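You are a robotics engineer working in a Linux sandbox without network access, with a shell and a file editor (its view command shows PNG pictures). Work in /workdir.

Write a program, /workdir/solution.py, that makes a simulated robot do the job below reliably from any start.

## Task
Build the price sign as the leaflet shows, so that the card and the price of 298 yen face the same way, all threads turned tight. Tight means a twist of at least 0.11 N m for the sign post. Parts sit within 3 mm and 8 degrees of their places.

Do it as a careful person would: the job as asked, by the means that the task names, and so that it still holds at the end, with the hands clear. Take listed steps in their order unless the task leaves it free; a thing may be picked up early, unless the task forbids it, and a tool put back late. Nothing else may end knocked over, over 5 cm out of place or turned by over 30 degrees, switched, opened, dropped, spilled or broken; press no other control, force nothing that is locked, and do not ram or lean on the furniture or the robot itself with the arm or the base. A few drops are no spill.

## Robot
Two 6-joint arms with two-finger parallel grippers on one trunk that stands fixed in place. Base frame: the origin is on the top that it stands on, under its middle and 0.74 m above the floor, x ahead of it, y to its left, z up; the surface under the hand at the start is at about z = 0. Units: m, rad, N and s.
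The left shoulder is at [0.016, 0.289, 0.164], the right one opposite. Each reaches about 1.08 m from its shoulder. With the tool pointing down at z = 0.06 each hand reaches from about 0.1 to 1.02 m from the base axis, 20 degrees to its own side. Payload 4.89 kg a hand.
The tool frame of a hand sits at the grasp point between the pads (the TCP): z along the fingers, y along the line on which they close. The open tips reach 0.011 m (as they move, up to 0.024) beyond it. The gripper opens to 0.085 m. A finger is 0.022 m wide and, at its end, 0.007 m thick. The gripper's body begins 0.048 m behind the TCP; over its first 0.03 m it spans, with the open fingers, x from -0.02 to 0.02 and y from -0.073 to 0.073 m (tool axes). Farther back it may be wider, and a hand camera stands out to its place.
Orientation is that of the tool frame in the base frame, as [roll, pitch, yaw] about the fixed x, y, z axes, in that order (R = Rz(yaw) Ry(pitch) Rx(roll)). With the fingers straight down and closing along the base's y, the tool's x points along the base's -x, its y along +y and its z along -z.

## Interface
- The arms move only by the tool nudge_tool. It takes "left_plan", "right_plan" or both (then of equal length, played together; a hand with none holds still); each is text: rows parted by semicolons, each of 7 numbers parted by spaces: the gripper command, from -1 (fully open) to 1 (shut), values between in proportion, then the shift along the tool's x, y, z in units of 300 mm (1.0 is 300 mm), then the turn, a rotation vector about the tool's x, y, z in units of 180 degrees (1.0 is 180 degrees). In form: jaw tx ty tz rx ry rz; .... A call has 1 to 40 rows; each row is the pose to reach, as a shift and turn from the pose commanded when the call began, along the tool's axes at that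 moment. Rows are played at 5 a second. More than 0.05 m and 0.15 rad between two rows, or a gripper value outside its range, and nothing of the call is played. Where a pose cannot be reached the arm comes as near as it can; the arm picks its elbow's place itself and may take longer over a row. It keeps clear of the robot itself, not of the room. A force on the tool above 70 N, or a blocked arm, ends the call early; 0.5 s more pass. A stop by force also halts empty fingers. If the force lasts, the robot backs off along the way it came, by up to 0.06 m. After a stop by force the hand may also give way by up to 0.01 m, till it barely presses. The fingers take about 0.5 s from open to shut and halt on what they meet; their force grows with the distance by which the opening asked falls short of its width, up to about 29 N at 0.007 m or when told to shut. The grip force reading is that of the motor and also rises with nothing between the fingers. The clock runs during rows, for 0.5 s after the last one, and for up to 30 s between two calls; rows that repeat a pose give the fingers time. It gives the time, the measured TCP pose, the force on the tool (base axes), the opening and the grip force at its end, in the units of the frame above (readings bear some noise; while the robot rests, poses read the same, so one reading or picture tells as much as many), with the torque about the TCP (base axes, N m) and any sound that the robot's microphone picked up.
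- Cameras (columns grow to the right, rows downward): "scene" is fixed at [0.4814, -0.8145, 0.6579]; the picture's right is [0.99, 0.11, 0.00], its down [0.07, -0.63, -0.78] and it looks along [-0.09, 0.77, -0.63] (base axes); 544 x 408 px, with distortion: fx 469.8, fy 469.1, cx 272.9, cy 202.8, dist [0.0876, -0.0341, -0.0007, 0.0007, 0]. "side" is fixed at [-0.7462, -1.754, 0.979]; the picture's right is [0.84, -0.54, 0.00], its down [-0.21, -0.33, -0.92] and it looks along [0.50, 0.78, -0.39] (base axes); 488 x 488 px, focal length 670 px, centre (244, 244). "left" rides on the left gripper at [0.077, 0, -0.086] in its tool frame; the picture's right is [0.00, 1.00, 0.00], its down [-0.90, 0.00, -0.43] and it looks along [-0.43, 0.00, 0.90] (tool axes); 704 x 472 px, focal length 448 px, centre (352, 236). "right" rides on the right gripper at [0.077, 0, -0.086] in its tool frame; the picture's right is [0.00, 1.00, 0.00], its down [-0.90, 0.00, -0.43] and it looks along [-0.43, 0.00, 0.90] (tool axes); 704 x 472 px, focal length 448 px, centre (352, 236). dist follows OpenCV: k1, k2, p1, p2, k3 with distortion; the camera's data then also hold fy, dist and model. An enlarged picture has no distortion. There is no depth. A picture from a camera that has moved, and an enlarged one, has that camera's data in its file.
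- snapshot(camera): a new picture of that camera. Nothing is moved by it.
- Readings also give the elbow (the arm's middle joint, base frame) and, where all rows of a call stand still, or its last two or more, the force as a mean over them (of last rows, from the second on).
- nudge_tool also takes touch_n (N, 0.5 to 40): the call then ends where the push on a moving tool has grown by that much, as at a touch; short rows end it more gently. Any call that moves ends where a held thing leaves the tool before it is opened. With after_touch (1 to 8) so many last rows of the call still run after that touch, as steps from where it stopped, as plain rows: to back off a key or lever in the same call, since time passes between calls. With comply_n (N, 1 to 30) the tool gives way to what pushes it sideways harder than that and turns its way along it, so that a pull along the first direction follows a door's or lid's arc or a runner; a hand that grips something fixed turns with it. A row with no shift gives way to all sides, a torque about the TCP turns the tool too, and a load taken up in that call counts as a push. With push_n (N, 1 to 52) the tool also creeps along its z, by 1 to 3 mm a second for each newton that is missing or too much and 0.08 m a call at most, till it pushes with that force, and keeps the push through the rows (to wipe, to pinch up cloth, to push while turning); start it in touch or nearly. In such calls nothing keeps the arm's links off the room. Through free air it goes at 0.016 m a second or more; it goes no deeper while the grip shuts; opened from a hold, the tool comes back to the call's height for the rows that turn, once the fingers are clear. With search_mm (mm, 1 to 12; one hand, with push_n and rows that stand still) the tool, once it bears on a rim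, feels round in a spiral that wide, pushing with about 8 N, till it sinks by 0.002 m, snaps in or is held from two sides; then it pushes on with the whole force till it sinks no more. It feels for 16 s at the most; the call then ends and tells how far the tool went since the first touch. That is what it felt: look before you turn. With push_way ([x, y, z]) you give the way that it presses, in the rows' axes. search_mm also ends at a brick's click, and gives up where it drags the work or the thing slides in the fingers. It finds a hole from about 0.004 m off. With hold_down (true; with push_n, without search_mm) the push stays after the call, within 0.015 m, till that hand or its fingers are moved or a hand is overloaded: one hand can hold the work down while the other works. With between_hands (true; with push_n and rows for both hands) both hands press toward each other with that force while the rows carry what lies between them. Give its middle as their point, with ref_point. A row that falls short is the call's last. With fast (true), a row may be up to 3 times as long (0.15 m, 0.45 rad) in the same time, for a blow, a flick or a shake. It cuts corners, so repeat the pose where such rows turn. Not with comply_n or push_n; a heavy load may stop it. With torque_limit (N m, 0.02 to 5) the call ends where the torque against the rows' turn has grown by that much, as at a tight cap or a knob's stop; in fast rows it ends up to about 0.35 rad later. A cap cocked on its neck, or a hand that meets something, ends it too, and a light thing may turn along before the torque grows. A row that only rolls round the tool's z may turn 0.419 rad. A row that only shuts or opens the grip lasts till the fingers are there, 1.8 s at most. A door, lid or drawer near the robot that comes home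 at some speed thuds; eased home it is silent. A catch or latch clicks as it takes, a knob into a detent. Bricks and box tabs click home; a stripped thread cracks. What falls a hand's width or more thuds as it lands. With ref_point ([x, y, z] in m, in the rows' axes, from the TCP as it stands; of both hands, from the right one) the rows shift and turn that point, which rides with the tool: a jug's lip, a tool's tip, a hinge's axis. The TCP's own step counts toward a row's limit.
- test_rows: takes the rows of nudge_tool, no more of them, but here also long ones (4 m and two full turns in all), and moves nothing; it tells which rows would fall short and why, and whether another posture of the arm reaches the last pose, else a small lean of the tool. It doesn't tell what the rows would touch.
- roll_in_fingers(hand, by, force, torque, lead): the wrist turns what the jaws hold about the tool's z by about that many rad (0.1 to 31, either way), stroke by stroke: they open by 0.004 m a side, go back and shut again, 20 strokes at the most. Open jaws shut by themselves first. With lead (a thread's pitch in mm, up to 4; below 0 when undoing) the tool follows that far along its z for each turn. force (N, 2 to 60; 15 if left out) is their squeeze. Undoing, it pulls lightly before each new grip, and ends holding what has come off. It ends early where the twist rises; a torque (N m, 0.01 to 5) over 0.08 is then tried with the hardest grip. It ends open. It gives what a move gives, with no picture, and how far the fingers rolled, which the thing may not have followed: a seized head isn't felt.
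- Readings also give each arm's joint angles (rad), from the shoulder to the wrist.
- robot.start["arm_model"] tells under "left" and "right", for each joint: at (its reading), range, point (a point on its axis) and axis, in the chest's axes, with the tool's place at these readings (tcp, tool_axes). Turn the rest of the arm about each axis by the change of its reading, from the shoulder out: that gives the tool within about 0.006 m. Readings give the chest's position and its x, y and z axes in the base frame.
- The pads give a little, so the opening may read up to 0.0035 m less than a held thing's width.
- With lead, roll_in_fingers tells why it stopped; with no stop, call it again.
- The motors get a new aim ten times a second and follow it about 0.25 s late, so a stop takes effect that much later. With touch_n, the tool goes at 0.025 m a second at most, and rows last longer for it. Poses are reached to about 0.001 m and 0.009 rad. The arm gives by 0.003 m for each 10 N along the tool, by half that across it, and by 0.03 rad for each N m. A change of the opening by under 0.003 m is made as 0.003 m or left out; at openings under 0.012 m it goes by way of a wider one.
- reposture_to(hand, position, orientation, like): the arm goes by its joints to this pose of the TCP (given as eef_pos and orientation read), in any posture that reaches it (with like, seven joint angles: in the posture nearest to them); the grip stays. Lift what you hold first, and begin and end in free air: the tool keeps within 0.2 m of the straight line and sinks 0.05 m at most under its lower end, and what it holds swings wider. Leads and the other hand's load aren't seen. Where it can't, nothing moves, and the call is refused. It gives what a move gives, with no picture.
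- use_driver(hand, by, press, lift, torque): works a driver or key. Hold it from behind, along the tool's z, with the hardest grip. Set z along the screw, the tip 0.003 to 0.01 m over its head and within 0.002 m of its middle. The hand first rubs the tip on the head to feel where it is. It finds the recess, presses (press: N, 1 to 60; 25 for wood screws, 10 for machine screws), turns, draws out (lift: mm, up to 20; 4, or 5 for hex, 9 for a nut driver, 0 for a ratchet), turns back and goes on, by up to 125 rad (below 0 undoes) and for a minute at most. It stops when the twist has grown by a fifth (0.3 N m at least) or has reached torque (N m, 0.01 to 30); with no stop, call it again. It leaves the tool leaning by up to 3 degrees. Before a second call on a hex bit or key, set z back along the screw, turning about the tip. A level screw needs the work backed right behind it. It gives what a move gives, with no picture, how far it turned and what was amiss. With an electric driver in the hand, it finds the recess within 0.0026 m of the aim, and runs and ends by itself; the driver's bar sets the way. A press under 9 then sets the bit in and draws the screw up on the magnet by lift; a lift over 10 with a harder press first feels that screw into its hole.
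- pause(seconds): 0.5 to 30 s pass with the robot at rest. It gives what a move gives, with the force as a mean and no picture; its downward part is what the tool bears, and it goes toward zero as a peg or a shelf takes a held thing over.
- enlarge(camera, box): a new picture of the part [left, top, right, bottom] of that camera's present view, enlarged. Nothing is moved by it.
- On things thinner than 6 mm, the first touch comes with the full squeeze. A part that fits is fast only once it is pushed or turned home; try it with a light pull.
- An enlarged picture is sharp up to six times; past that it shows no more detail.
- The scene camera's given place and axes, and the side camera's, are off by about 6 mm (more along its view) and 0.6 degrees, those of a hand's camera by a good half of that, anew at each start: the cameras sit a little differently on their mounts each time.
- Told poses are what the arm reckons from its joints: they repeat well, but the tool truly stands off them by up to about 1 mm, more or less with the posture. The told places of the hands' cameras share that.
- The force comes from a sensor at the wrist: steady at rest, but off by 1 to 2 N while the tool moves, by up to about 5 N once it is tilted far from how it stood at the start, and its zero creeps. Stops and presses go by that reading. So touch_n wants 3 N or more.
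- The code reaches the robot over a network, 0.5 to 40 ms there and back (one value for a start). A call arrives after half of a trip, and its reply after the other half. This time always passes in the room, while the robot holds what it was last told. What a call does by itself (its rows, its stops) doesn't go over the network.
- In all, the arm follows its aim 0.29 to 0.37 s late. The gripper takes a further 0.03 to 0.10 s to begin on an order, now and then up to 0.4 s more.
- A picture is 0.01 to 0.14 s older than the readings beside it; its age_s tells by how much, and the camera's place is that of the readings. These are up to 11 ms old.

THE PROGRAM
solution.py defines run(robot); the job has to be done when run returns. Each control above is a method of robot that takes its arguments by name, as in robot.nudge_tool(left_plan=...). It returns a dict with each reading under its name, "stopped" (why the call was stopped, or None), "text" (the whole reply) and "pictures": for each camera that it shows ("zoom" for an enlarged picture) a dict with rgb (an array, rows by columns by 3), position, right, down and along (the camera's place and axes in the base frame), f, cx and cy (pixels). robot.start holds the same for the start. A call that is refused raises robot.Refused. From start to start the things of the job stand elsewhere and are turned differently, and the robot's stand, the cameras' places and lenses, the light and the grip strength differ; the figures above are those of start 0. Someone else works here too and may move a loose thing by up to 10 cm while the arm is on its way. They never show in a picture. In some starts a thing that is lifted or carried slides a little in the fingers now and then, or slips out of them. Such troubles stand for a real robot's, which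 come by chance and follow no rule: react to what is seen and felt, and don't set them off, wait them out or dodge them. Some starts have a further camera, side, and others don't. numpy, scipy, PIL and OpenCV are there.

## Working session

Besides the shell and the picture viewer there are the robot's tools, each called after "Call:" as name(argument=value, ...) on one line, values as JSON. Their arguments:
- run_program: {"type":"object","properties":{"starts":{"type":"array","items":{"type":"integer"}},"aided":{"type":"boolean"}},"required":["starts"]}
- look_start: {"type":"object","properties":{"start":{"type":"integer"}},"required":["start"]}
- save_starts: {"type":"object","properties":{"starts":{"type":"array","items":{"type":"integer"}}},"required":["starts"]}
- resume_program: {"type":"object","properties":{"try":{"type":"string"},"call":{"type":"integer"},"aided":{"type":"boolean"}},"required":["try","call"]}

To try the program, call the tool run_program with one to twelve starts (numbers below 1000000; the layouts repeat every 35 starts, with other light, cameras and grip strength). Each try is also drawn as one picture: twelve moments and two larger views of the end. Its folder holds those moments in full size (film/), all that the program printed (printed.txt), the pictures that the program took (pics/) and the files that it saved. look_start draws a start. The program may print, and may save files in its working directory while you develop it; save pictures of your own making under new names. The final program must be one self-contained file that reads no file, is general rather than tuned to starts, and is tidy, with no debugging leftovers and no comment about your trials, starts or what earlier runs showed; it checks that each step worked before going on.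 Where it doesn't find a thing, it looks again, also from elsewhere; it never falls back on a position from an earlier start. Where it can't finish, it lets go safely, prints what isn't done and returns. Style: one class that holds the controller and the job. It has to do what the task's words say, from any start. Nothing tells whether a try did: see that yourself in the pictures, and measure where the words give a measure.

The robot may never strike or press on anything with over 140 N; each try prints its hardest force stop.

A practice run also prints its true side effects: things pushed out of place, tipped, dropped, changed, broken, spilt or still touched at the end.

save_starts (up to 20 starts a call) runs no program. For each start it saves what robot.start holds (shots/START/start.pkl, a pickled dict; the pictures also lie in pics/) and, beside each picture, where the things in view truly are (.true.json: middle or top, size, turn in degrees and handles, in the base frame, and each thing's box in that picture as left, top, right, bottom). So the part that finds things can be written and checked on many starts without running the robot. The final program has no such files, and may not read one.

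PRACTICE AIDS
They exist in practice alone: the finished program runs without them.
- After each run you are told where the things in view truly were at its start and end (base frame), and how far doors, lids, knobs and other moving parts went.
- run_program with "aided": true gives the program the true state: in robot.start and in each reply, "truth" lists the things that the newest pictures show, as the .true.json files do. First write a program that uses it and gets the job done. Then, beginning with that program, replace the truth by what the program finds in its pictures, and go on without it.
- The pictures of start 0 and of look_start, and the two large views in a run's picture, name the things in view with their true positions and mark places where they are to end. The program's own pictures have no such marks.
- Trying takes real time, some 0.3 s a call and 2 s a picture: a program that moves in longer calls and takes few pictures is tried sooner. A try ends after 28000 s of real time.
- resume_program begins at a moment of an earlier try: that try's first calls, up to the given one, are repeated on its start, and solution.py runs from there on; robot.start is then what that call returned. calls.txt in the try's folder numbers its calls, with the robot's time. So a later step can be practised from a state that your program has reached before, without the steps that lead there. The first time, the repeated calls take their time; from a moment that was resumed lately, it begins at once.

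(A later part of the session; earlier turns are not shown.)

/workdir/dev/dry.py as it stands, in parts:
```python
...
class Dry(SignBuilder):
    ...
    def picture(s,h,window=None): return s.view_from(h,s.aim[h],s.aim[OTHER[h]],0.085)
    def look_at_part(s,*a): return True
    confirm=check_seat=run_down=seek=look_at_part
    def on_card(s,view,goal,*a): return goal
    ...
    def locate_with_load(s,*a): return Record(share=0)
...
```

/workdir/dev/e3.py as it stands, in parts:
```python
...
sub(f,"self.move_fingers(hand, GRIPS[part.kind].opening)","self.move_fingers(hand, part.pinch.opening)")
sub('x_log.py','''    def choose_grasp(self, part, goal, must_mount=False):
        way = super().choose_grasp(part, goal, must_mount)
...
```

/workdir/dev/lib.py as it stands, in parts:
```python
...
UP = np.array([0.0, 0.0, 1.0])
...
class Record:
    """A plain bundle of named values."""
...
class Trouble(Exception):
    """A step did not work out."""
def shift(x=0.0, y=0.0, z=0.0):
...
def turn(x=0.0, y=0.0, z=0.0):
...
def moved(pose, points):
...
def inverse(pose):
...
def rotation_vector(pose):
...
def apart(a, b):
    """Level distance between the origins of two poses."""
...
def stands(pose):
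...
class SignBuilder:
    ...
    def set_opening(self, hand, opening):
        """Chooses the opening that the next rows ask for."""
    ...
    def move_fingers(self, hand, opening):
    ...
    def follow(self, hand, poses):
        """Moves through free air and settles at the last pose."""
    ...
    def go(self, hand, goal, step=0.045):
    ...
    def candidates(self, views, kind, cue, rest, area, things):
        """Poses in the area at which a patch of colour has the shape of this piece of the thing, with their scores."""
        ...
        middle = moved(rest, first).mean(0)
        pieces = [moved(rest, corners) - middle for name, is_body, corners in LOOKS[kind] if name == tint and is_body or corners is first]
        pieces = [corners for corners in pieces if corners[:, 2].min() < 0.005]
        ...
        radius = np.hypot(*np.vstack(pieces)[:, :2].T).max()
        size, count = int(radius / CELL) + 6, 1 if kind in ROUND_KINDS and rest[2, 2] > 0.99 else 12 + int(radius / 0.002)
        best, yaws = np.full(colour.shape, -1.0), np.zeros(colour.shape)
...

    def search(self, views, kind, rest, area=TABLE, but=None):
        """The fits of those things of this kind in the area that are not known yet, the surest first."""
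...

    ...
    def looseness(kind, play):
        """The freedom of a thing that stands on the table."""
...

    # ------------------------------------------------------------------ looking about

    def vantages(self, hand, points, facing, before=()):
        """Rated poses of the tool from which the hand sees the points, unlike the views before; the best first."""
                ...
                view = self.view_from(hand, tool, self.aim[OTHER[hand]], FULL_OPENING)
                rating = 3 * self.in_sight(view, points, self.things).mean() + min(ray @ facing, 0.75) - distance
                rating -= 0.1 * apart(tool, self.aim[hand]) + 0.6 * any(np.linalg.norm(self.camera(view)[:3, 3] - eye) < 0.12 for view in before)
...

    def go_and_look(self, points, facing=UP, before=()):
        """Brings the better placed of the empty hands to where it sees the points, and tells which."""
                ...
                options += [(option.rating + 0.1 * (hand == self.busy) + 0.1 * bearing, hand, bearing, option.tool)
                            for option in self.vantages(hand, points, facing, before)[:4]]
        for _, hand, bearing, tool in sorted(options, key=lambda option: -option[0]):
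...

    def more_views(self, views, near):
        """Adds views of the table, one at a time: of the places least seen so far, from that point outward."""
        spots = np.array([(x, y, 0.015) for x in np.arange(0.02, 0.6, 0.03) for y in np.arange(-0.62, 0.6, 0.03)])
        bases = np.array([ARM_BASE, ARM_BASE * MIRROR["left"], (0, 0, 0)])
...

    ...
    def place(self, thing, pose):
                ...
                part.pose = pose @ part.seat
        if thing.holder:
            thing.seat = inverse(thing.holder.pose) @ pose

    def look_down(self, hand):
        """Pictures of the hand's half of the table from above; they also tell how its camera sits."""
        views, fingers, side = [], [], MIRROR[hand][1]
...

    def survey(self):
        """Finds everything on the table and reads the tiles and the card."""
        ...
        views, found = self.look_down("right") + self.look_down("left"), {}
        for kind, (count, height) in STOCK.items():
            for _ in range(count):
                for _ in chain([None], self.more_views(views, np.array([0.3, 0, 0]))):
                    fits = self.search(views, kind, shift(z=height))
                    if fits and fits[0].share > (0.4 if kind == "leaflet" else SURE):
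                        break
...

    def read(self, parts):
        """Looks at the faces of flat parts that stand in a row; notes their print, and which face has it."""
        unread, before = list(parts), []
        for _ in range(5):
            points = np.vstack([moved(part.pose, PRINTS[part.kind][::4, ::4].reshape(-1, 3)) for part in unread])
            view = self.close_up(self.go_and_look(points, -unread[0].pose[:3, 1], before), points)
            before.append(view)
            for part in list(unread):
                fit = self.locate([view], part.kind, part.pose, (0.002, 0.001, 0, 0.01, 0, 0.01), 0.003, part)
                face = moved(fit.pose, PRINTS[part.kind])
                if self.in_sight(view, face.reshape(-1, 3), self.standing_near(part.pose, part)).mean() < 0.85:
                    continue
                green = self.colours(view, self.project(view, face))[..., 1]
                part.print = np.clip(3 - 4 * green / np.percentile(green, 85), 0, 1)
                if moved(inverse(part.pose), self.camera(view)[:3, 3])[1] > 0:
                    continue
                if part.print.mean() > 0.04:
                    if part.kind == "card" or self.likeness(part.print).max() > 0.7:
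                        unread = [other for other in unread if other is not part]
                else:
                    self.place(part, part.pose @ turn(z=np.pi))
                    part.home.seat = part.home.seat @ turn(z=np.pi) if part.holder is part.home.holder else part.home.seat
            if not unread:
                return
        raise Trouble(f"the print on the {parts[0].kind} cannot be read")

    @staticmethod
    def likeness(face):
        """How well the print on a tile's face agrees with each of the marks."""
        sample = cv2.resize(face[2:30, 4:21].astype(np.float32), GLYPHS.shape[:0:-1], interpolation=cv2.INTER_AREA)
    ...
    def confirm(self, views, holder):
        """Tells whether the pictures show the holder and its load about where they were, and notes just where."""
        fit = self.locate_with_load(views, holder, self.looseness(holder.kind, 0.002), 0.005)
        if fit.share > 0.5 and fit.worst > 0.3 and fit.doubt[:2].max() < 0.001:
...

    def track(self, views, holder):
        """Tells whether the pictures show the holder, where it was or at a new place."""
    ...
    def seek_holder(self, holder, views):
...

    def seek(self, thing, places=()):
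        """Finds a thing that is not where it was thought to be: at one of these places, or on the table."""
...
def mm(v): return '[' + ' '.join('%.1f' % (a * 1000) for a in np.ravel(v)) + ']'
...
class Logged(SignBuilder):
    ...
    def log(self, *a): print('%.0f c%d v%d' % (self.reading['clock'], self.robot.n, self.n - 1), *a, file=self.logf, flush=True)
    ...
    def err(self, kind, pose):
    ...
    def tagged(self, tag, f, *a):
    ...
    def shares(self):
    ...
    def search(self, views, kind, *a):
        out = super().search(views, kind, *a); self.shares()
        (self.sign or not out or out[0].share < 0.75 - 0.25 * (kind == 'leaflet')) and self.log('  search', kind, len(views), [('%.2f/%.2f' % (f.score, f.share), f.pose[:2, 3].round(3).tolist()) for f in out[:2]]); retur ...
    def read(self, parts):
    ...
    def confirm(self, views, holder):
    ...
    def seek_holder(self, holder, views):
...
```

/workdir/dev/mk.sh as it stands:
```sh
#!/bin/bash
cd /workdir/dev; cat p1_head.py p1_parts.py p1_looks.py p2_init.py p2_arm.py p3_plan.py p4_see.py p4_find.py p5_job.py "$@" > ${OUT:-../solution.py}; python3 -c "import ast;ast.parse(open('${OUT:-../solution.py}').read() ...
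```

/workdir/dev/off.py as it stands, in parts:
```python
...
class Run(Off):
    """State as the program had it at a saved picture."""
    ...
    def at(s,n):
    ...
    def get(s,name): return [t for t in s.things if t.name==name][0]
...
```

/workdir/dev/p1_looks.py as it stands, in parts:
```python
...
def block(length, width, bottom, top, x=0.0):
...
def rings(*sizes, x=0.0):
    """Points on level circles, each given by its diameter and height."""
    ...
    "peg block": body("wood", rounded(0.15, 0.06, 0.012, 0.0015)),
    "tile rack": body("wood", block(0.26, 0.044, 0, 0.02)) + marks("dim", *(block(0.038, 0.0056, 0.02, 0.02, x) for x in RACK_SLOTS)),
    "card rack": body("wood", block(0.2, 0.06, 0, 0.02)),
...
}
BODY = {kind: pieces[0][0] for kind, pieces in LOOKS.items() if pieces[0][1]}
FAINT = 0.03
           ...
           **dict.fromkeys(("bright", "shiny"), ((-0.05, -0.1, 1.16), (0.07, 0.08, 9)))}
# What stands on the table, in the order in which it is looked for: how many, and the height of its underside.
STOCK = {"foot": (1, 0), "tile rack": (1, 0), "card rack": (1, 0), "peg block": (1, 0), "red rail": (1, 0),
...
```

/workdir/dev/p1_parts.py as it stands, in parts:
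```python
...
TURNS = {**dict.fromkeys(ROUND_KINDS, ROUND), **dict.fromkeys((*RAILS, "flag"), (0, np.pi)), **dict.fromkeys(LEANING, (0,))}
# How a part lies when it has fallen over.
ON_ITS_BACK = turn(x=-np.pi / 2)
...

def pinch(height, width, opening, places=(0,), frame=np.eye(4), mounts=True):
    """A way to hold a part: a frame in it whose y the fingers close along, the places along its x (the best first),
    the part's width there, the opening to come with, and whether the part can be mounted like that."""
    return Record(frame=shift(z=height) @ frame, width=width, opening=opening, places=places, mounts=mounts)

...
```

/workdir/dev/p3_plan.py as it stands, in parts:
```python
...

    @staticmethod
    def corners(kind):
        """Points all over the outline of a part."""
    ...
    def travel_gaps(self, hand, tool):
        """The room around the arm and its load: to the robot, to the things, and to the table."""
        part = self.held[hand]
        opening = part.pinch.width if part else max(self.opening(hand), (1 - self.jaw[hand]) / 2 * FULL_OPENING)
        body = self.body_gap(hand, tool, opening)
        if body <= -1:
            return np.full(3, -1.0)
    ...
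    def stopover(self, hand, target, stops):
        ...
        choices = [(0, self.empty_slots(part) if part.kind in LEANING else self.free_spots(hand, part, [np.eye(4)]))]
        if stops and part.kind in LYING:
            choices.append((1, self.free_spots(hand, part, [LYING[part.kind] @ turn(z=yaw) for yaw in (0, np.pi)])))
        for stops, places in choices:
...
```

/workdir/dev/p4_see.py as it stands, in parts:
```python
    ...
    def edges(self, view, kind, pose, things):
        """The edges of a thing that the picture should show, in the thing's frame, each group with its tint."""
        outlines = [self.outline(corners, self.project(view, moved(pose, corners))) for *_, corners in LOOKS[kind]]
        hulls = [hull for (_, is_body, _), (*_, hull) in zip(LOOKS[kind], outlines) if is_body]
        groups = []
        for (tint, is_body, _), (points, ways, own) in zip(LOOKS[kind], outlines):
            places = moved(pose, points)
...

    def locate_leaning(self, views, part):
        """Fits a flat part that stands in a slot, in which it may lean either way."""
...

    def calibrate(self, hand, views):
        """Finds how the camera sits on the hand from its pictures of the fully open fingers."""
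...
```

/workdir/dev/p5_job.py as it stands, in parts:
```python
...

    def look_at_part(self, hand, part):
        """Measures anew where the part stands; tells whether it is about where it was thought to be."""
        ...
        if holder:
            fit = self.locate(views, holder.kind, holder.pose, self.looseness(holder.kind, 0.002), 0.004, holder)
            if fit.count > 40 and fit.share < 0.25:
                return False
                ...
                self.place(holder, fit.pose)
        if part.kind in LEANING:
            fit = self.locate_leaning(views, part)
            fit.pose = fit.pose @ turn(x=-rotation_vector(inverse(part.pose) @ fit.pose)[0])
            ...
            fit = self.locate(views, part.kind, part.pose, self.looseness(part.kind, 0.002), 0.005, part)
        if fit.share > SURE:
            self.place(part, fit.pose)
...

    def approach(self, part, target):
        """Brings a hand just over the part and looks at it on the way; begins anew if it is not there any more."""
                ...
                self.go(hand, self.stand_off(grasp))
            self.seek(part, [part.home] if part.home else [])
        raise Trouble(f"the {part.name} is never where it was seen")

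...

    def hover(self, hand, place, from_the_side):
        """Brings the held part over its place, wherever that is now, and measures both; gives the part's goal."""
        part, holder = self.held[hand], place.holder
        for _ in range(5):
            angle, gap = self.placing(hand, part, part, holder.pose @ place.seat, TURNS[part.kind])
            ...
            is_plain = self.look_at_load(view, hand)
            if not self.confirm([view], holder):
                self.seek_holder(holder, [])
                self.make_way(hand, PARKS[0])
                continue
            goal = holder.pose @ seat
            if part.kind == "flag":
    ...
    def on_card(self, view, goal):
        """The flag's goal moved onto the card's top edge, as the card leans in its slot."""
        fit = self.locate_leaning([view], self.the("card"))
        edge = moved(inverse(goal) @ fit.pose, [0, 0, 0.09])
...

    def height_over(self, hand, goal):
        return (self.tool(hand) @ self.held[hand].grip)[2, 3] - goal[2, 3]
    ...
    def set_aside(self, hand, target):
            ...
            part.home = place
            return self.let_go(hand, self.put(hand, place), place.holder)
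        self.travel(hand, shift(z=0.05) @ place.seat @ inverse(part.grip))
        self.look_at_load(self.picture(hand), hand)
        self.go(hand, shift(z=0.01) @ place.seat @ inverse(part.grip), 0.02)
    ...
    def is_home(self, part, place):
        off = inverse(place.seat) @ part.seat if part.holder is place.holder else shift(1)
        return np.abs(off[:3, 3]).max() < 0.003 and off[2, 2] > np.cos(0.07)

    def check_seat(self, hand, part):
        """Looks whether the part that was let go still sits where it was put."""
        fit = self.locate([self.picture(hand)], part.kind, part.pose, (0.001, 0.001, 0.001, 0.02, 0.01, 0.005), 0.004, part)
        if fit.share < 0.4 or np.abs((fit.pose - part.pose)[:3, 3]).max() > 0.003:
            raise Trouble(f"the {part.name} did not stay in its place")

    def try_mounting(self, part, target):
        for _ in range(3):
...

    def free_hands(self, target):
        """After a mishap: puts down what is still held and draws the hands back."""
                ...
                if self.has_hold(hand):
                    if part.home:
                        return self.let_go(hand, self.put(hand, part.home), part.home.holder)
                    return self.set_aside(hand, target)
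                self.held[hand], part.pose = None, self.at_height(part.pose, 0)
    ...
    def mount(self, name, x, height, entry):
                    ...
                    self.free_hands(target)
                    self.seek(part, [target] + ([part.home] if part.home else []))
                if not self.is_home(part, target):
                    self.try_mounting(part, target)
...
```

View /workdir/dev/m1.png

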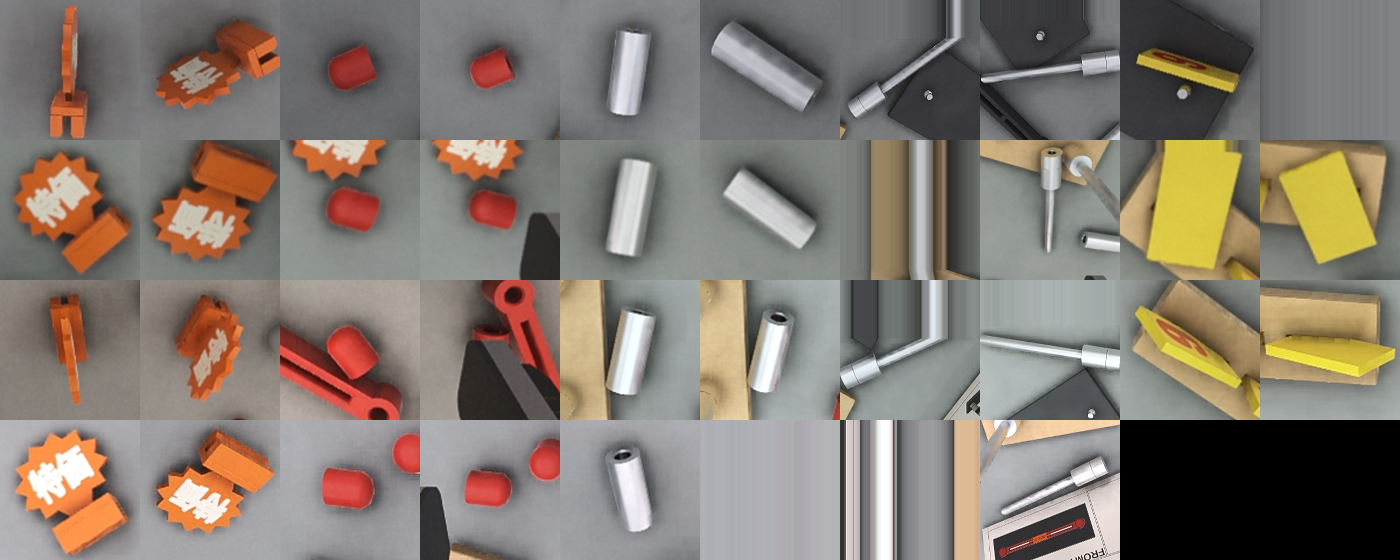

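```bash
cd /workdir/dev; cat > e4.py <<'E'
from sub import *
cut('p1_parts.py','# How a part lies','\n\ndef pinch','')
sub('p1_looks.py','''marks("dim", *(block(0.038, 0.0056, 0.02''','''marks("dark", *(block(0.038, 0.0056, 0.02''')
sub('p1_looks.py','BODY = {','''LOOKS_LYING = {**LOOKS, "tube": body("bright", rings((0.0205, 0.0005), (0.0205, 0.0515))),
               "post": body("bright", rings((0.0205, 0.0005), (0.0205, 0.0395)), rings((0.009, 0.04), (0.009, 0.149)))}
BODY = {''')
sub('p1_looks.py','FAINT =','''

def looks(kind, pose):
    return (LOOKS if stands(pose) else LOOKS_LYING)[kind]


def resting(kind, *rotations):
    """The poses of a part that rests on the table, turned like this."""
    corners = np.vstack([piece for *_, piece in LOOKS[kind] + LOOKS_LYING[kind]])
    return [shift(z=-moved(rotation, corners)[:, 2].min()) @ rotation for rotation in rotations]


# How a part may come to rest when it falls over; it can be laid down in the first of these poses.
ON_ITS_BACK = turn(x=-np.pi / 2)
FALLEN = {"post": resting("post", turn(y=1.625)), "tube": resting("tube", turn(y=np.pi / 2)), "cap": resting("cap", turn(y=np.pi / 2)),
          "flag": resting("flag", turn(x=-0.14) @ ON_ITS_BACK, turn(y=1.33)),
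          "tile": resting("tile", *(turn(*slope) @ ON_ITS_BACK for slope in ((0, 0), (0.55, 0), (0, 0.55), (1.1, 0), (0, 1.2))))}
FAINT =''')
sub('p3_plan.py','part.kind in LYING:','part.kind in FALLEN:')
sub('p3_plan.py','[LYING[part.kind] @','[FALLEN[part.kind][0] @')
f='p4_see.py'
sub(f,'''        outlines = [self.outline(corners, self.project(view, moved(pose, corners))) for *_, corners in LOOKS[kind]]
        hulls = [hull for (_, is_body, _), (*_, hull) in zip(LOOKS[kind], outlines) if is_body]
        groups = []
        for (tint, is_body, _), (points, ways, own) in zip(LOOKS[kind], outlines):''','''        pieces, groups = looks(kind, pose), []
        outlines = [self.outline(corners, self.project(view, moved(pose, corners))) for *_, corners in pieces]
        hulls = [hull for (_, is_body, _), (*_, hull) in zip(pieces, outlines) if is_body]
        for (tint, is_body, _), (points, ways, own) in zip(pieces, outlines):''')
cut(f,'    def locate_leaning','    def calibrate','''    def locate_on_table(self, views, kind, pose, play, reach, but=None, loose=0.0):
        """Fits a thing that may have slid or turned on what it rests on; a loose one may also lean otherwise."""
        spin = 0 if kind in ROUND_KINDS and stands(pose) else play * (10 if stands(pose) else 20)
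        middle = inverse(pose) @ shift(*moved(pose, self.corners(kind).mean(0)))
        return self.locate(views, kind, pose, (play, play, loose, loose * 40, loose * 40, spin), reach, but, middle)

    def locate_seated(self, views, part, pose):
        """Fits a part that sits on a holder at about this pose; one that leans in its slot is given upright, with its lean."""
        if part.kind not in (*LEANING, "flag"):
            return self.locate(views, part.kind, pose, (0.001, 0.001, 0.0015, 0.02, 0.015, 0.01), 0.004, part)
        slot = shift(z=-0.078 * (part.kind == "flag"))
        fit = max((self.locate(views, part.kind, pose @ slot @ turn(x=lean) @ inverse(slot), (0.002, 0.0007, 0, 0.02, 0, 0.02), 0.004, part, slot)
                   for lean in (0, 0.025, -0.025, 0.055, -0.055)), key=lambda fit: fit.share)
        fit.lean = rotation_vector(inverse(pose) @ fit.pose)[0]
        fit.pose = fit.pose @ slot @ turn(x=-fit.lean) @ inverse(slot)
        return fit

''')
f='p4_find.py'
sub(f,'for name, is_body, corners in LOOKS[kind] if name','for name, is_body, corners in looks(kind, rest) if name')
sub(f,'kind in ROUND_KINDS and rest[2, 2] > 0.99','kind in ROUND_KINDS and stands(rest)')
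cut(f,'    def search','    # ------------------------------------------------------------------ looking about','''    def search(self, views, kind, rest, area=TABLE, but=None, most=14):
        """The fits of those things of this kind in the area that are not known yet, the surest first."""
        known, found = [thing for thing in self.things if but is None or but not in (thing, thing.holder)], []
        cues = looks(kind, rest)[:2 if kind == "tube" else 1]
        for pose, score in chain(*(islice(self.candidates(views, kind, cue, rest, area, known), most) for cue in cues)):
            shown = [view for view in views if self.in_sight(view, moved(pose, cues[0][2]), []).any()]
            fit = self.locate_on_table(shown, kind, pose, 0.008, 0.006 if kind in ROUND_KINDS else 0.012, but)
            fit.score, outline = score, moved(fit.pose, self.corners(kind))
            base = np.array([[*outline.mean(0)[:2], outline[:, 2].min() + 0.003]])
            is_free = not stands(rest) or all(self.distance_to(thing, base)[0] > 0 for thing in known)
            if fit.count > 20 and is_free and all(apart(fit.pose, other.pose) > 0.015 for other in found):
                found.append(fit)
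        return sorted(found, key=lambda fit: -fit.share - fit.score / 2)

''')
sub(f,'''        fit = self.locate_with_load(views, holder, self.looseness(holder.kind, 0.002), 0.005)''','''        fit = self.locate_with_load(views, holder, (0.002, 0.002, 0, 0, 0, 0.02), 0.005)''')
cut(f,'    def seek(self',None,'''    def is_supported(self, thing, pose):
        """Whether the thing would rest on something at this pose, without cutting into it."""
        points = moved(pose, np.vstack([piece for *_, piece in LOOKS_LYING[thing.kind]]))
        gap = min(points[:, 2].min(), *(self.distance_to(other, points).min() for other in self.things if other is not thing))
        return abs(gap) < 0.003

    def sightings(self, views, thing, places, radius):
        """Fits of a lost part: at these places, or near where it was, standing or fallen over; each with its holder."""
        for place in places:
            for rise in np.arange(0, place.entry + 0.004, 0.008):
                fit = self.locate_seated(views, thing, shift(z=rise) @ self.pose_of(place))
                fit.holder, fit.rating = place.holder, fit.share + 0.05 - rise
                yield fit
        area = np.clip(thing.pose[:2, 3] + [[-radius], [radius]], *TABLE)
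        rests = [np.eye(4)] * (thing.kind != "card") + [turn(z=yaw) @ rest for rest in FALLEN.get(thing.kind, ()) for yaw in (0, np.pi)]
        for rest, level in product(rests, (0, 0.011, 0.02)):
            for level_fit in self.search(views, thing.kind, shift(z=level) @ rest, area, thing, 4 if stands(rest) else 2):
                fits = [level_fit]
                if not stands(rest) and len(views) > 1:
                    fits.append(self.locate_on_table(views, thing.kind, level_fit.pose, 0.005, 0.008, thing, 0.005))
                for fit in fits:
                    fit.holder, fit.rating = None, fit.share - 0.06 * (fit is not level_fit) + min(level_fit.score - 0.3, 0)
                    if self.is_supported(thing, fit.pose):
                        yield fit

    def seek(self, thing, places=()):
        """Finds a part that is not where it was thought to be, and makes sure of it from a second side."""
        views, checked = [], []
        places = [place for place in places if apart(self.pose_of(place), thing.pose) < 0.25]
        for holder in [place.holder for place in places]:
            self.seek_holder(holder, views)
        explorer = self.more_views(views, thing.pose[:3, 3].copy())
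        for _ in range(12):
            fits = [fit for fit in self.sightings(views, thing, places, 0.15 + 0.04 * len(views)) if fit.count > 25] if views else []
            fit = max(fits, key=lambda fit: fit.rating, default=None)
            if fit and fit.rating > 0.35:
                points = moved(fit.pose, self.corners(thing.kind))
                witnesses = sum(self.in_sight(view, points, self.standing_near(fit.pose, thing)).mean() > 0.5 for view in views)
                if fit.rating > (SURE if witnesses > 1 else 0.75) and (witnesses > 1 or stands(fit.pose)):
                    thing.holder = fit.holder
                    return self.place(thing, fit.pose)
                if sum(np.linalg.norm(points.mean(0) - spot) < 0.04 for spot in checked) < 2:
                    checked.append(points.mean(0))
                    views.append(self.picture(self.go_and_look(points + 0.003 * UP, UP, views, thing)))
                    continue
            next(explorer, None)
        raise Trouble(f"the {thing.name} is nowhere to be seen")
''')
sub(f,'def go_and_look(self, points, facing=UP, before=()):','def go_and_look(self, points, facing=UP, before=(), but=None):')
sub(f,'self.vantages(hand, points, facing, before)[:4]','self.vantages(hand, points, facing, before, but)[:4]')
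sub(f,'def vantages(self, hand, points, facing, before=()):','def vantages(self, hand, points, facing, before=(), but=None):')
sub(f,'3 * self.in_sight(view, points, self.things).mean()','3 * self.in_sight(view, points, [thing for thing in self.things if thing is not but]).mean()')
sub(f,'np.arange(0.02, 0.6, 0.03)','np.arange(-0.13, 0.6, 0.03)')
sub(f,'''                    fits = self.search(views, kind, shift(z=height))
''','''                    fits = self.on_pegs(views) if kind == "post" else self.search(views, kind, np.eye(4))
''')
sub(f,'for kind, (count, height) in STOCK.items():','for kind, count in STOCK.items():')
sub(f,'    def survey(self):','''    def on_pegs(self, views):
        """The fits of those posts on the peg block that are not known yet, the surest first."""
        seats = [self.the("peg block").pose @ shift(x, 0, 0.012) for x in PEGS]
        fits = [self.locate_on_table(views, "post", seat, 0.002, 0.004) for seat in seats
                if all(apart(seat, thing.pose) > 0.02 for thing in self.things if thing.kind == "post")]
        return sorted((fit for fit in fits if fit.count > 20), key=lambda fit: -fit.share)

    def survey(self):''')
cut('p1_looks.py','# What stands on the table','TABLE =','''# What stands on the table and how many of it, in the order in which it is looked for.
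STOCK = {"foot": 1, "tile rack": 1, "card rack": 1, "peg block": 1, "red rail": 1, "black rail": 1, "leaflet": 1,
         "post": 2, "flag": 1, "cap": 2, "tube": 2}
''')
cut(f,'    def read(self','    @staticmethod\n    def likeness','''    def read(self, parts):
        """Looks at flat parts that stand in a row, or at one that lies, till it is known which way each faces."""
        unread, before = list(parts), []
        for _ in range(6):
            points = np.vstack([moved(part.pose, PRINTS[part.kind][::4, ::4].reshape(-1, 3)) for part in unread])
            before.append(self.close_up(self.go_and_look(points, -unread[0].pose[:3, 1], before), points))
            unread = [part for part in unread if not self.read_face(before[-1], part)]
            if not unread:
                return
        raise Trouble(f"the print on the {parts[0].kind} cannot be read")

    def read_face(self, view, part):
        """Notes the print on the face that the picture shows and turns the part's pose to match; tells whether that settles it."""
        fit = self.locate([view], part.kind, part.pose, (0.002, 0.001, 0.0005, 0.01, 0.005, 0.01), 0.003, part)
        face = moved(fit.pose, PRINTS[part.kind])
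        if (self.in_sight(view, face.reshape(-1, 3), self.standing_near(part.pose, part)).mean() < 0.85
                or moved(inverse(part.pose), self.camera(view)[:3, 3])[1] > 0):
            return False
        green = self.colours(view, self.project(view, face))[..., 1]
        part.print = np.clip(3 - 4 * green / np.percentile(green, 85), 0, 1)
        if part.print.mean() < 0.04:
            self.place(part, part.pose @ turn(z=np.pi))
            return not part.holder
        if part.kind == "tile" and part.print[:12].mean() < 0.04 and self.likeness(part.print).max() < 0.5:
            self.place(part, part.pose @ shift(z=0.056) @ turn(y=np.pi))
            return True
        return part.kind == "card" or self.likeness(part.print).max() > 0.7

''')
sub(f,'''        if thing.holder:
            thing.seat = inverse(thing.holder.pose) @ pose
''','''        if thing.holder:
            thing.seat = inverse(thing.holder.pose) @ pose
            if thing.home and thing.home.holder is thing.holder and stands(pose):
                thing.home.seat = thing.seat
''')
f='p5_job.py'
cut(f,'            fit = self.locate(views, holder.kind, holder.pose, self.looseness','            if fit.count > 40 and fit.share < 0.25','            fit = self.locate_on_table(views, holder.kind, holder.pose, 0.002, 0.004, holder)\n')
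cut(f,'        if part.kind in LEANING:\n            fit = self.locate_leaning','        if fit.share > SURE:','''        if holder and part.kind in LEANING:
            fit = self.locate_seated(views, part, part.pose)
        else:
            fit = self.locate_on_table(views, part.kind, part.pose, 0.002, 0.005, part)
''')
sub(f,"            self.seek(part, [part.home] if part.home else [])\n","            self.find_again(part, [])\n")
sub(f,"                    self.seek(part, [target] + ([part.home] if part.home else []))\n","                    self.find_again(part, [target])\n")
sub(f,"    def approach(self",'''    def find_again(self, part, places):
        """Seeks a part that is lost; a tile that is out of its slot may face any way now."""
        self.seek(part, places + [part.home] * bool(part.home))
        if part.kind == "tile" and not part.holder:
            self.read([part])

    def approach(self''')
sub(f,'''        part, holder = self.held[hand], place.holder
        for _ in range(5):''','''        part, holder, is_found = self.held[hand], place.holder, False
        for _ in range(4):''')
sub(f,'''            if not self.confirm([view], holder):
                self.seek_holder(holder, [])
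                self.make_way(hand, PARKS[0])
                continue
''','''            if not self.confirm([view], holder) and not is_found:
                self.find_holder(hand, holder, [view])
                is_found = True
                continue
''')
sub(f,"    def hover(self",'''    def find_holder(self, hand, holder, views):
        """Looks for a holder that does not show as it should: from either side with the same hand, then with the other."""
        start = self.aim[hand]
        for side in (0.08, -0.08):
            if poses := self.way_to(hand, shift(*side * start[:3, 1] + 0.06 * UP) @ start):
                self.follow(hand, poses)
                views.append(self.picture(hand))
            if self.track(views, holder):
                return
        self.seek_holder(holder, views)
        self.make_way(hand, PARKS[0])

    def hover(self''')
cut(f,'        fit = self.locate_leaning([view], self.the("card"))','    def height_over','''        card = self.the("card")
        fit = self.locate_seated([view], card, card.pose)
        edge = moved(inverse(goal) @ fit.pose @ turn(x=fit.lean), [0, 0, 0.09])
        return goal @ shift(y=edge[1] * (fit.share > 0.5))

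''')
sub(f,'''            return self.let_go(hand, self.put(hand, place), place.holder)
''','''            self.let_go(hand, self.put(hand, place), place.holder)
            return self.read([part]) if was_fallen else None
''')
sub(f,'''        part = self.held[hand]
        self.look_at_load(self.picture(hand), hand)
        place =''','''        part = self.held[hand]
        was_fallen = not stands(part.pose)
        self.look_at_load(self.picture(hand), hand)
        place =''')
sub(f,'''        fit = self.locate([self.picture(hand)], part.kind, part.pose, (0.001, 0.001, 0.001, 0.02, 0.01, 0.005), 0.004, part)
''','''        fit = self.locate_seated([self.picture(hand)], part, part.pose)
''')
cut(f,'    def try_mounting','    def free_hands','''    def straighten(self, hand, tool):
        """The card has play in its slot: pinches the flag at the tool's pose, over the slot, till the card stands upright."""
        card = self.the("card")
        for _ in range(3):
            fit = self.locate_seated([self.picture(hand)], card, card.pose)
            if fit.share < 0.5 or abs(fit.lean) < 0.02:
                return
            self.set_opening(hand, 0.03)
            self.go(hand, tool @ shift(z=-0.05))
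            self.go(hand, tool, 0.01)
            for opening in (0, 0.008, 0.026):
                self.move_fingers(hand, opening)
            self.go(hand, tool @ shift(z=-0.06), 0.02)

    def try_mounting(self, part, target):
        for _ in range(6):
            hand, direct = self.take(part, target)
            if direct:
                break
            self.set_aside(hand, target)
        else:
            raise Trouble(f"no grip on the {part.name} suits its place")
        goal = self.put(hand, target)
        if part.kind == "post":
            self.run_down(hand)
        if part.kind == "flag":
            lean = shift(*(self.pose_of(target) - goal)[:3, 3])
            goal = lean @ goal
            self.go(hand, lean @ self.aim[hand], 0.002)
        tool = self.aim[hand]
        self.let_go(hand, goal, self.sign)
        self.check_seat(hand, part)
        if part.kind == "flag":
            self.straighten(hand, tool)

''')
cut(f,'                    if part.home:\n','                    return self.set_aside','')
sub(f,"off[2, 2] > np.cos(0.07)","off[2, 2] > np.cos(0.1)")
sub('x_log.py',"(self.sign or not out or out[0].share < 0.75 - 0.25 * (kind == 'leaflet'))","not self.sign and (not out or out[0].share < 0.75 - 0.25 * (kind == 'leaflet'))")
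sub('x_log.py',"    def look_at_part(self","""    def sightings(self, views, thing, *a):
        t = time.process_time(); out = list(super().sightings(views, thing, *a)); self.fits = []
        self.log('  sight', len(views), '%.0fs' % (time.process_time() - t), [('%.2f/%d' % (f.rating, f.count), f.pose[:3, 3].round(3).tolist(), round(f.pose[2, 2], 2)) for f in sorted(out, key=lambda f: -f.rating * (f.count > 25))[:1]]); return out
    def straighten(self, h, tool):
        self.tagged('straight', super().straighten, h, tool); self.log('  STRAIGHT', self.shares(), self.err('card', self.the('card').pose))
    def look_at_part(self""")
sub('dry.py','confirm=check_seat=','confirm=straighten=read=check_seat=')
E
python3 e4.py; grep -n "looseness\|locate_leaning\|LYING\[" p*.py; OUT=lib.py ./mk.sh x_log.py; cat > t23.py <<'E'
from off import *
for d in sorted(glob.glob('/workdir/runs/024_*')):
    r=Run(d)
    for kind in sys.argv[1:]:
        fs=[f for f in r.files if 'lost'+kind in f]
        if not fs: continue
        vs=[r.at(int(f.split('/')[-1][1:4])) for f in fs]
        T=[t for v in vs[::-1] for t in v.truth if t.kind==kind and all(apart(t.pose,x.pose)>0.006 for x in r.things if x.kind==kind)]; T.sort(key=lambda t:-t.tilt)
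        if not T: print(d[-7:],kind,'no truth'); continue
        t=T[0]; thing=Record(kind=kind,name=kind,pose=shift(*t.centre+[0.03,0.02,0]),holder=None); r.things.append(thing); out=''
        for n in (2,3):
            t0=time.time(); F=sorted([f for f in r.sightings(vs[:n],thing,[],0.2) if f.count>25],key=lambda f:-f.rating)
            c=lambda f:moved(f.pose,[0,0,r.corners(kind)[:,2].max()/2])
            far=[f for f in F if np.linalg.norm(c(f)-t.centre)>0.02]
            out+=' | %.0fs '%(time.time()-t0)+('%.2f/%d %s tilt %.0f'%(F[0].rating,F[0].count,mm(c(F[0])-t.centre),np.degrees(np.arccos(F[0].pose[2,2].clip(-1,1)))) if F else '-')+(' (%.2f)'%far[0].rating if far else '')
        print(d[-7:],kind,'tilt',t.tilt,out,flush=True)
E
python3 t23.py cap tube post > a.txt 2>&1 & python3 t23.py flag tile > b.txt 2>&1; wait; cat a.txt b.txt | tail -24
```

```text
p1_looks.py:61:    corners = np.vstack([piece for *_, piece in LOOKS[kind] + LOOKS_LYING[kind]])
p4_find.py:240:        points = moved(pose, np.vstack([piece for *_, piece in LOOKS_LYING[thing.kind]]))
start12 cap tilt 90  | 2s 1.00/110 [-0.1 0.2 0.0] tilt 90 | 2s 1.00/110 [-0.1 0.2 0.0] tilt 90
start12 tube tilt 90  | 3s 0.76/124 [-1.2 0.6 1.8] tilt 87 (0.76) | 5s 0.74/186 [-1.3 1.6 2.4] tilt 87 (0.44)
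start12 post tilt 88  | 4s 0.60/252 [-2.5 -1.0 6.1] tilt 93 (0.47) | 5s 0.60/252 [-2.5 -1.0 6.1] tilt 93 (0.47)
start21 cap tilt 90  | 2s 1.00/112 [0.1 -1.0 0.0] tilt 90 | 2s 1.00/112 [0.1 -1.0 0.0] tilt 90
start21 tube tilt 90  | 3s 0.60/124 [-1.2 0.0 1.2] tilt 80 (0.35) | 4s 0.75/47 [139.8 203.2 19.4] tilt 94 (0.75)
start21 post tilt 99  | 4s 0.69/164 [-0.3 0.9 0.5] tilt 100 (0.47) | 5s 0.74/289 [0.4 0.6 -2.0] tilt 98 (0.43)
_start3 cap tilt 89  | 2s 0.92/55 [-0.8 -0.2 -1.5] tilt 85 (0.39) | 2s 0.87/28 [7.1 172.6 20.0] tilt 90 (0.87)
_start3 tube tilt 90  | 3s 0.80/124 [0.4 1.1 0.0] tilt 90 (0.44) | 4s 0.78/156 [0.4 0.9 0.0] tilt 90 (0.44)
_start3 post tilt 93  | 4s 0.71/243 [-0.2 -0.4 -0.2] tilt 94 (0.45) | 5s 0.74/295 [-0.6 -1.0 0.1] tilt 93 (0.21)
_start9 cap tilt 90  | 2s 1.00/112 [-0.2 -0.6 0.0] tilt 90 (1.00) | 2s 1.00/112 [-0.2 -0.6 0.0] tilt 90 (1.00)
_start9 tube tilt 90  | 3s 0.73/62 [-2.8 0.5 3.9] tilt 71 (0.66) | 4s 0.74/124 [0.3 0.7 0.0] tilt 90 (0.27)
_start9 post tilt 93  | 4s 0.80/154 [-0.6 -0.2 2.4] tilt 94 (0.44) | 5s 0.72/255 [-0.3 0.3 0.1] tilt 93 (0.27)
start12 flag tilt 76  | 10s 0.93/202 [-0.1 0.2 0.5] tilt 76 (0.23) | 13s 0.92/298 [-0.2 0.2 0.5] tilt 76 (0.12)
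start12 tile tilt 90  | 7s 0.88/49 [0.6 0.8 -3.8] tilt 92 (0.18) | 11s 0.90/102 [-0.5 -0.0 -0.9] tilt 91 (0.35)
start21 flag tilt 98  | 10s 0.84/248 [0.1 0.5 -0.2] tilt 98 (0.24) | 13s 0.84/368 [0.2 0.6 -0.2] tilt 98 (0.21)
start21 tile tilt 90  | 10s 0.79/90 [-0.4 0.6 0.0] tilt 95 (0.51) | 10s 0.79/90 [-0.4 0.6 0.0] tilt 95 (0.51)
_start3 flag tilt 0  | 7s 0.98/160 [0.2 0.2 -0.5] tilt 0 (0.20) | 9s 0.95/244 [0.2 0.2 -0.5] tilt 0 (0.17)
_start3 tile tilt 64  | 5s 0.45/75 [8.8 64.8 14.0] tilt 0 (0.45) | 8s 0.43/190 [-1.4 2.3 3.7] tilt 90 (0.34)
_start9 flag tilt 98  | 7s 0.93/247 [-0.4 -0.4 -0.2] tilt 98 (0.22) | 8s 0.93/247 [-0.4 -0.4 -0.2] tilt 98 (0.22)
```

```bash
cd /workdir/dev; ls; wc -l p*.py x_*.py; cat mk.sh; cat p1_head.py p1_parts.py
```

```text
a.txt
b.txt
ba.pkl
ba.py
bak
base0.py
chk_rows.py
dry.py
e1.py
e2.py
e3.py
e4.py
exp1.py
exp2.py
exp3.py
exp_base.py
fing.py
foot.pkl
foot2.pkl
kin.py
leaf.png
lg.sh
lib.py
m1.png
m2.png
mk.sh
mont.py
off.py
p1_head.py
p1_looks.py
p1_parts.py
p2_arm.py
p2_init.py
p3_plan.py
p4_find.py
p4_see.py
p5_job.py
r0.pk
r1.pk
scenes0.png
scenes1.png
scenes2.png
sub.py
t0.py
t1.py
t10.py
t11.py
t11s.py
t12.py
t13.py
t14.py
t14s.py
t15.py
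t16.py
t17.py
t18.py
t19.py
t2.py
t20.py
t21.py
t22.py
t23.py
t3.py
t4.py
t5.py
t6.py
t7.py
t8.py
t9.py
truth.py
x_carry.py
x_drop.py
x_exp.py
x_log.py
x_rail.py
x_truth.py
   108 p1_head.py
   115 p1_looks.py
    66 p1_parts.py
   170 p2_arm.py
    12 p2_init.py
   281 p3_plan.py
   284 p4_find.py
   231 p4_see.py
   405 p5_job.py
    43 x_carry.py
    13 x_drop.py
    12 x_exp.py
   112 x_log.py
    11 x_rail.py
   101 x_truth.py
  1964 total
#!/bin/bash
cd /workdir/dev; cat p1_head.py p1_parts.py p1_looks.py p2_init.py p2_arm.py p3_plan.py p4_see.py p4_find.py p5_job.py "$@" > ${OUT:-../solution.py}; python3 -c "import ast;ast.parse(open('${OUT:-../solution.py}').read())"
"""Builds the price sign of the leaflet with two arms and their hand cameras.

Poses are 4 x 4 matrices. A part's frame has its origin in the middle of its underside, z up, x along its
length (the way its print is read) and its printed face toward -y. The sign's frame is that of its foot.
"""
from contextlib import contextmanager
from itertools import chain, islice, product

import cv2
import numpy as np
from scipy.ndimage import gaussian_filter1d, map_coordinates
from scipy.optimize import linear_sum_assignment
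from scipy.spatial.transform import Rotation

HANDS = ("left", "right")
OTHER = {"left": "right", "right": "left"}
MIRROR = {"left": np.array([1.0, -1.0, 1.0]), "right": np.ones(3)}
UP = np.array([0.0, 0.0, 1.0])
DOWN = np.diag([-1.0, 1.0, -1.0, 1.0])
FULL_OPENING = 0.0852
FINGER_BEADS = 14

# The right arm; the left one is its mirror image.
ARM_BASE = np.array([0.06, -0.42, 0.164])
UPPER_ARM, FOREARM, WRIST_LINK, WRIST_OFFSET, HAND_LENGTH = 0.425, 0.392, 0.1, 0.134, 0.242


class Record:
    """A plain bundle of named values."""

    def __init__(self, **values):
        vars(self).update(values)


class Trouble(Exception):
    """A step did not work out."""


def shift(x=0.0, y=0.0, z=0.0):
    pose = np.eye(4)
    pose[:3, 3] = x, y, z
    return pose


def turn(x=0.0, y=0.0, z=0.0):
    pose = np.eye(4)
    pose[:3, :3] = Rotation.from_rotvec([x, y, z]).as_matrix()
    return pose


def flat(x, y, z=0.0, yaw=0.0):
    return shift(x, y, z) @ turn(z=yaw)


def moved(pose, points):
    return np.asarray(points) @ pose[:3, :3].T + pose[:3, 3]


def inverse(pose):
    return np.linalg.inv(pose)


def rotation_vector(pose):
    return Rotation.from_matrix(pose[:3, :3]).as_rotvec()


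def heading(pose):
    return np.arctan2(pose[1, 0], pose[0, 0])


def wrapped(angle, period=2 * np.pi):
    return (angle + period / 2) % period - period / 2


def apart(a, b):
    """Level distance between the origins of two poses."""
    return np.hypot(*(a[:2, 3] - b[:2, 3]))


def stands(pose):
    return pose[2, 2] > 0.95


def unit(v):
    return v / np.maximum(np.linalg.norm(v, axis=-1, keepdims=True), 1e-12)


def beads(a, b, radius, count):
    """Spheres (x, y, z, radius) on the line from a to b."""
    centres = np.linspace(a, b, count)
    return np.c_[centres, np.full(count, radius)]


def box(length, width, bottom, top, x=0.0, y=0.0):
    """A solid: its middle, its half sizes and whether it is round."""
    return x, y, (bottom + top) / 2, length / 2, width / 2, (top - bottom) / 2, 0


def drum(diameter, bottom, top, x=0.0):
    return x, 0, (bottom + top) / 2, diameter / 2, diameter / 2, (top - bottom) / 2, 1


CAMERA_TILT = 0.4447
CAMERA = shift(0.077, 0, -0.086) @ turn(y=-CAMERA_TILT) @ turn(z=np.pi / 2)
FOCAL_LENGTH, PICTURE_SIZE = 448.0, np.array([704, 472])
TRUNK = np.vstack([beads([0, 0, 0.01], [0, 0, 0.04], 0.047, 2), beads([-0.1, 0, 0.09], [0.04, 0, 0.09], 0.035, 5),
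                   beads([0.02, 0, 0.1], [-0.22, 0, 0.8], 0.028, 22)])

STUDS = (-0.105, 0.105)
RAIL = [box(0.21, 0.017, 0, 0.022), *(drum(0.025, 0, 0.022, x) for x in STUDS)]
SHAPES = {kind: np.array(solids) for kind, solids in {
    "foot": [box(0.26, 0.09, 0, 0.01), *(drum(0.008, 0.01, 0.021, x) for x in STUDS)],
    "post": [drum(0.022, 0, 0.04), drum(0.01, 0.04, 0.151)],
    "black rail": RAIL,
    "red rail": RAIL,
    "tile": [box(0.036, 0.005, 0, 0.056)],
    "tube": [drum(0.022, 0, 0.052)],
    "cap": [drum(0.022, 0, 0.026)],
    "card": [box(0.17, 0.004, 0, 0.09)],
    "flag": [box(0.04, 0.018, 0, 0.016), box(0.058, 0.004, 0.016, 0.065)],
    "peg block": [box(0.15, 0.06, 0, 0.012)],
    "tile rack": [box(0.26, 0.044, 0, 0.02)],
    "card rack": [box(0.2, 0.06, 0, 0.02)],
    "leaflet": [box(0.42, 0.19 - y, 0, 0.023 + y * 1.45, y=0.095 + y / 2) for y in np.arange(12) * 0.0152],
}.items()}

ROUND = np.arange(12) * np.pi / 6
ROUND_KINDS = ("post", "tube", "cap")
RAILS = ("black rail", "red rail")
LEANING = ("tile", "card")
# The turns about the upright after which a part looks the same.
TURNS = {**dict.fromkeys(ROUND_KINDS, ROUND), **dict.fromkeys((*RAILS, "flag"), (0, np.pi)), **dict.fromkeys(LEANING, (0,))}


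def pinch(height, width, opening, places=(0,), frame=np.eye(4), mounts=True):
    """A way to hold a part: a frame in it whose y the fingers close along, the places along its x (the best first),
    the part's width there, the opening to come with, and whether the part can be mounted like that."""
    return Record(frame=shift(z=height) @ frame, width=width, opening=opening, places=places, mounts=mounts)


# A part that stands is taken by its first pinch.
PINCHES = {
    "post": [pinch(0.119, 0.01, 0.032), pinch(0.026, 0.022, 0.042, mounts=False)],
    **dict.fromkeys(RAILS, [pinch(0.016, 0.017, 0.036, (0, -0.04, 0.04, -0.07, 0.07))]),
    "tile": [pinch(0.037, 0.005, 0.022), pinch(0.028, 0.056, 0.068, frame=turn(x=np.pi / 2), mounts=False),
             *(pinch(height, 0.036, 0.046, frame=turn(z=np.pi / 2), mounts=False) for height in (0.043, 0.028, 0.013))],
    "tube": [pinch(0.033, 0.022, 0.042)],
    "cap": [pinch(0.0155, 0.022, 0.042)],
    "card": [pinch(0.062, 0.004, 0.026)],
    "flag": [pinch(0.037, 0.004, 0.026, (0, -0.012, 0.012)), pinch(0.0416, 0.058, 0.072, frame=turn(z=np.pi / 2), mounts=False)],
}
SLOTS = (-0.063, -0.021, 0.021, 0.063)
RACK_SLOTS = (-0.1, -0.05, 0, 0.05, 0.1)
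PEGS = (-0.04, 0.04)
# The leaflet's steps: the part, its seat along and above the foot, and how far it slides in.
STEPS = [*(("post", x, 0.01, 0.011) for x in STUDS),
         ("black rail", 0, 0.05, 0.111),
         *((f"tile {mark}", x, 0.056, 0.016) for mark, x in zip(("2", "9", "8", "yen"), SLOTS)),
         *(("tube", x, 0.072, 0.089) for x in STUDS),
         ("red rail", 0, 0.124, 0.037),
         *(("cap", x, 0.146, 0.015) for x in STUDS),
         ("card", 0, 0.13, 0.016),
         ("flag", 0, 0.208, 0.012)]
# How far over its seat a part may bear and count as put in; a post first meets its thread.
BEARING = {"post": (0.0018, 0.007), **dict.fromkeys(RAILS, (-0.005, 0.01))}
# Twists on a post: with a margin over what counts as tight, and at the firm end of its thread.
TIGHT, FIRM = 0.135, 0.24
PINCH_DEPTH = 0.012
TILTS = np.radians([0, 12, -12, 24, -24, 36, -36, 45, -45, 54, -54, 63, -63])
ALL_TILTS = np.radians(np.arange(-180, 180, 9))
PARKS = (-0.9, -1.5)
LEVELS = (0.15, 0.2, 0.25, 0.3, 0.35, 0.42)
```

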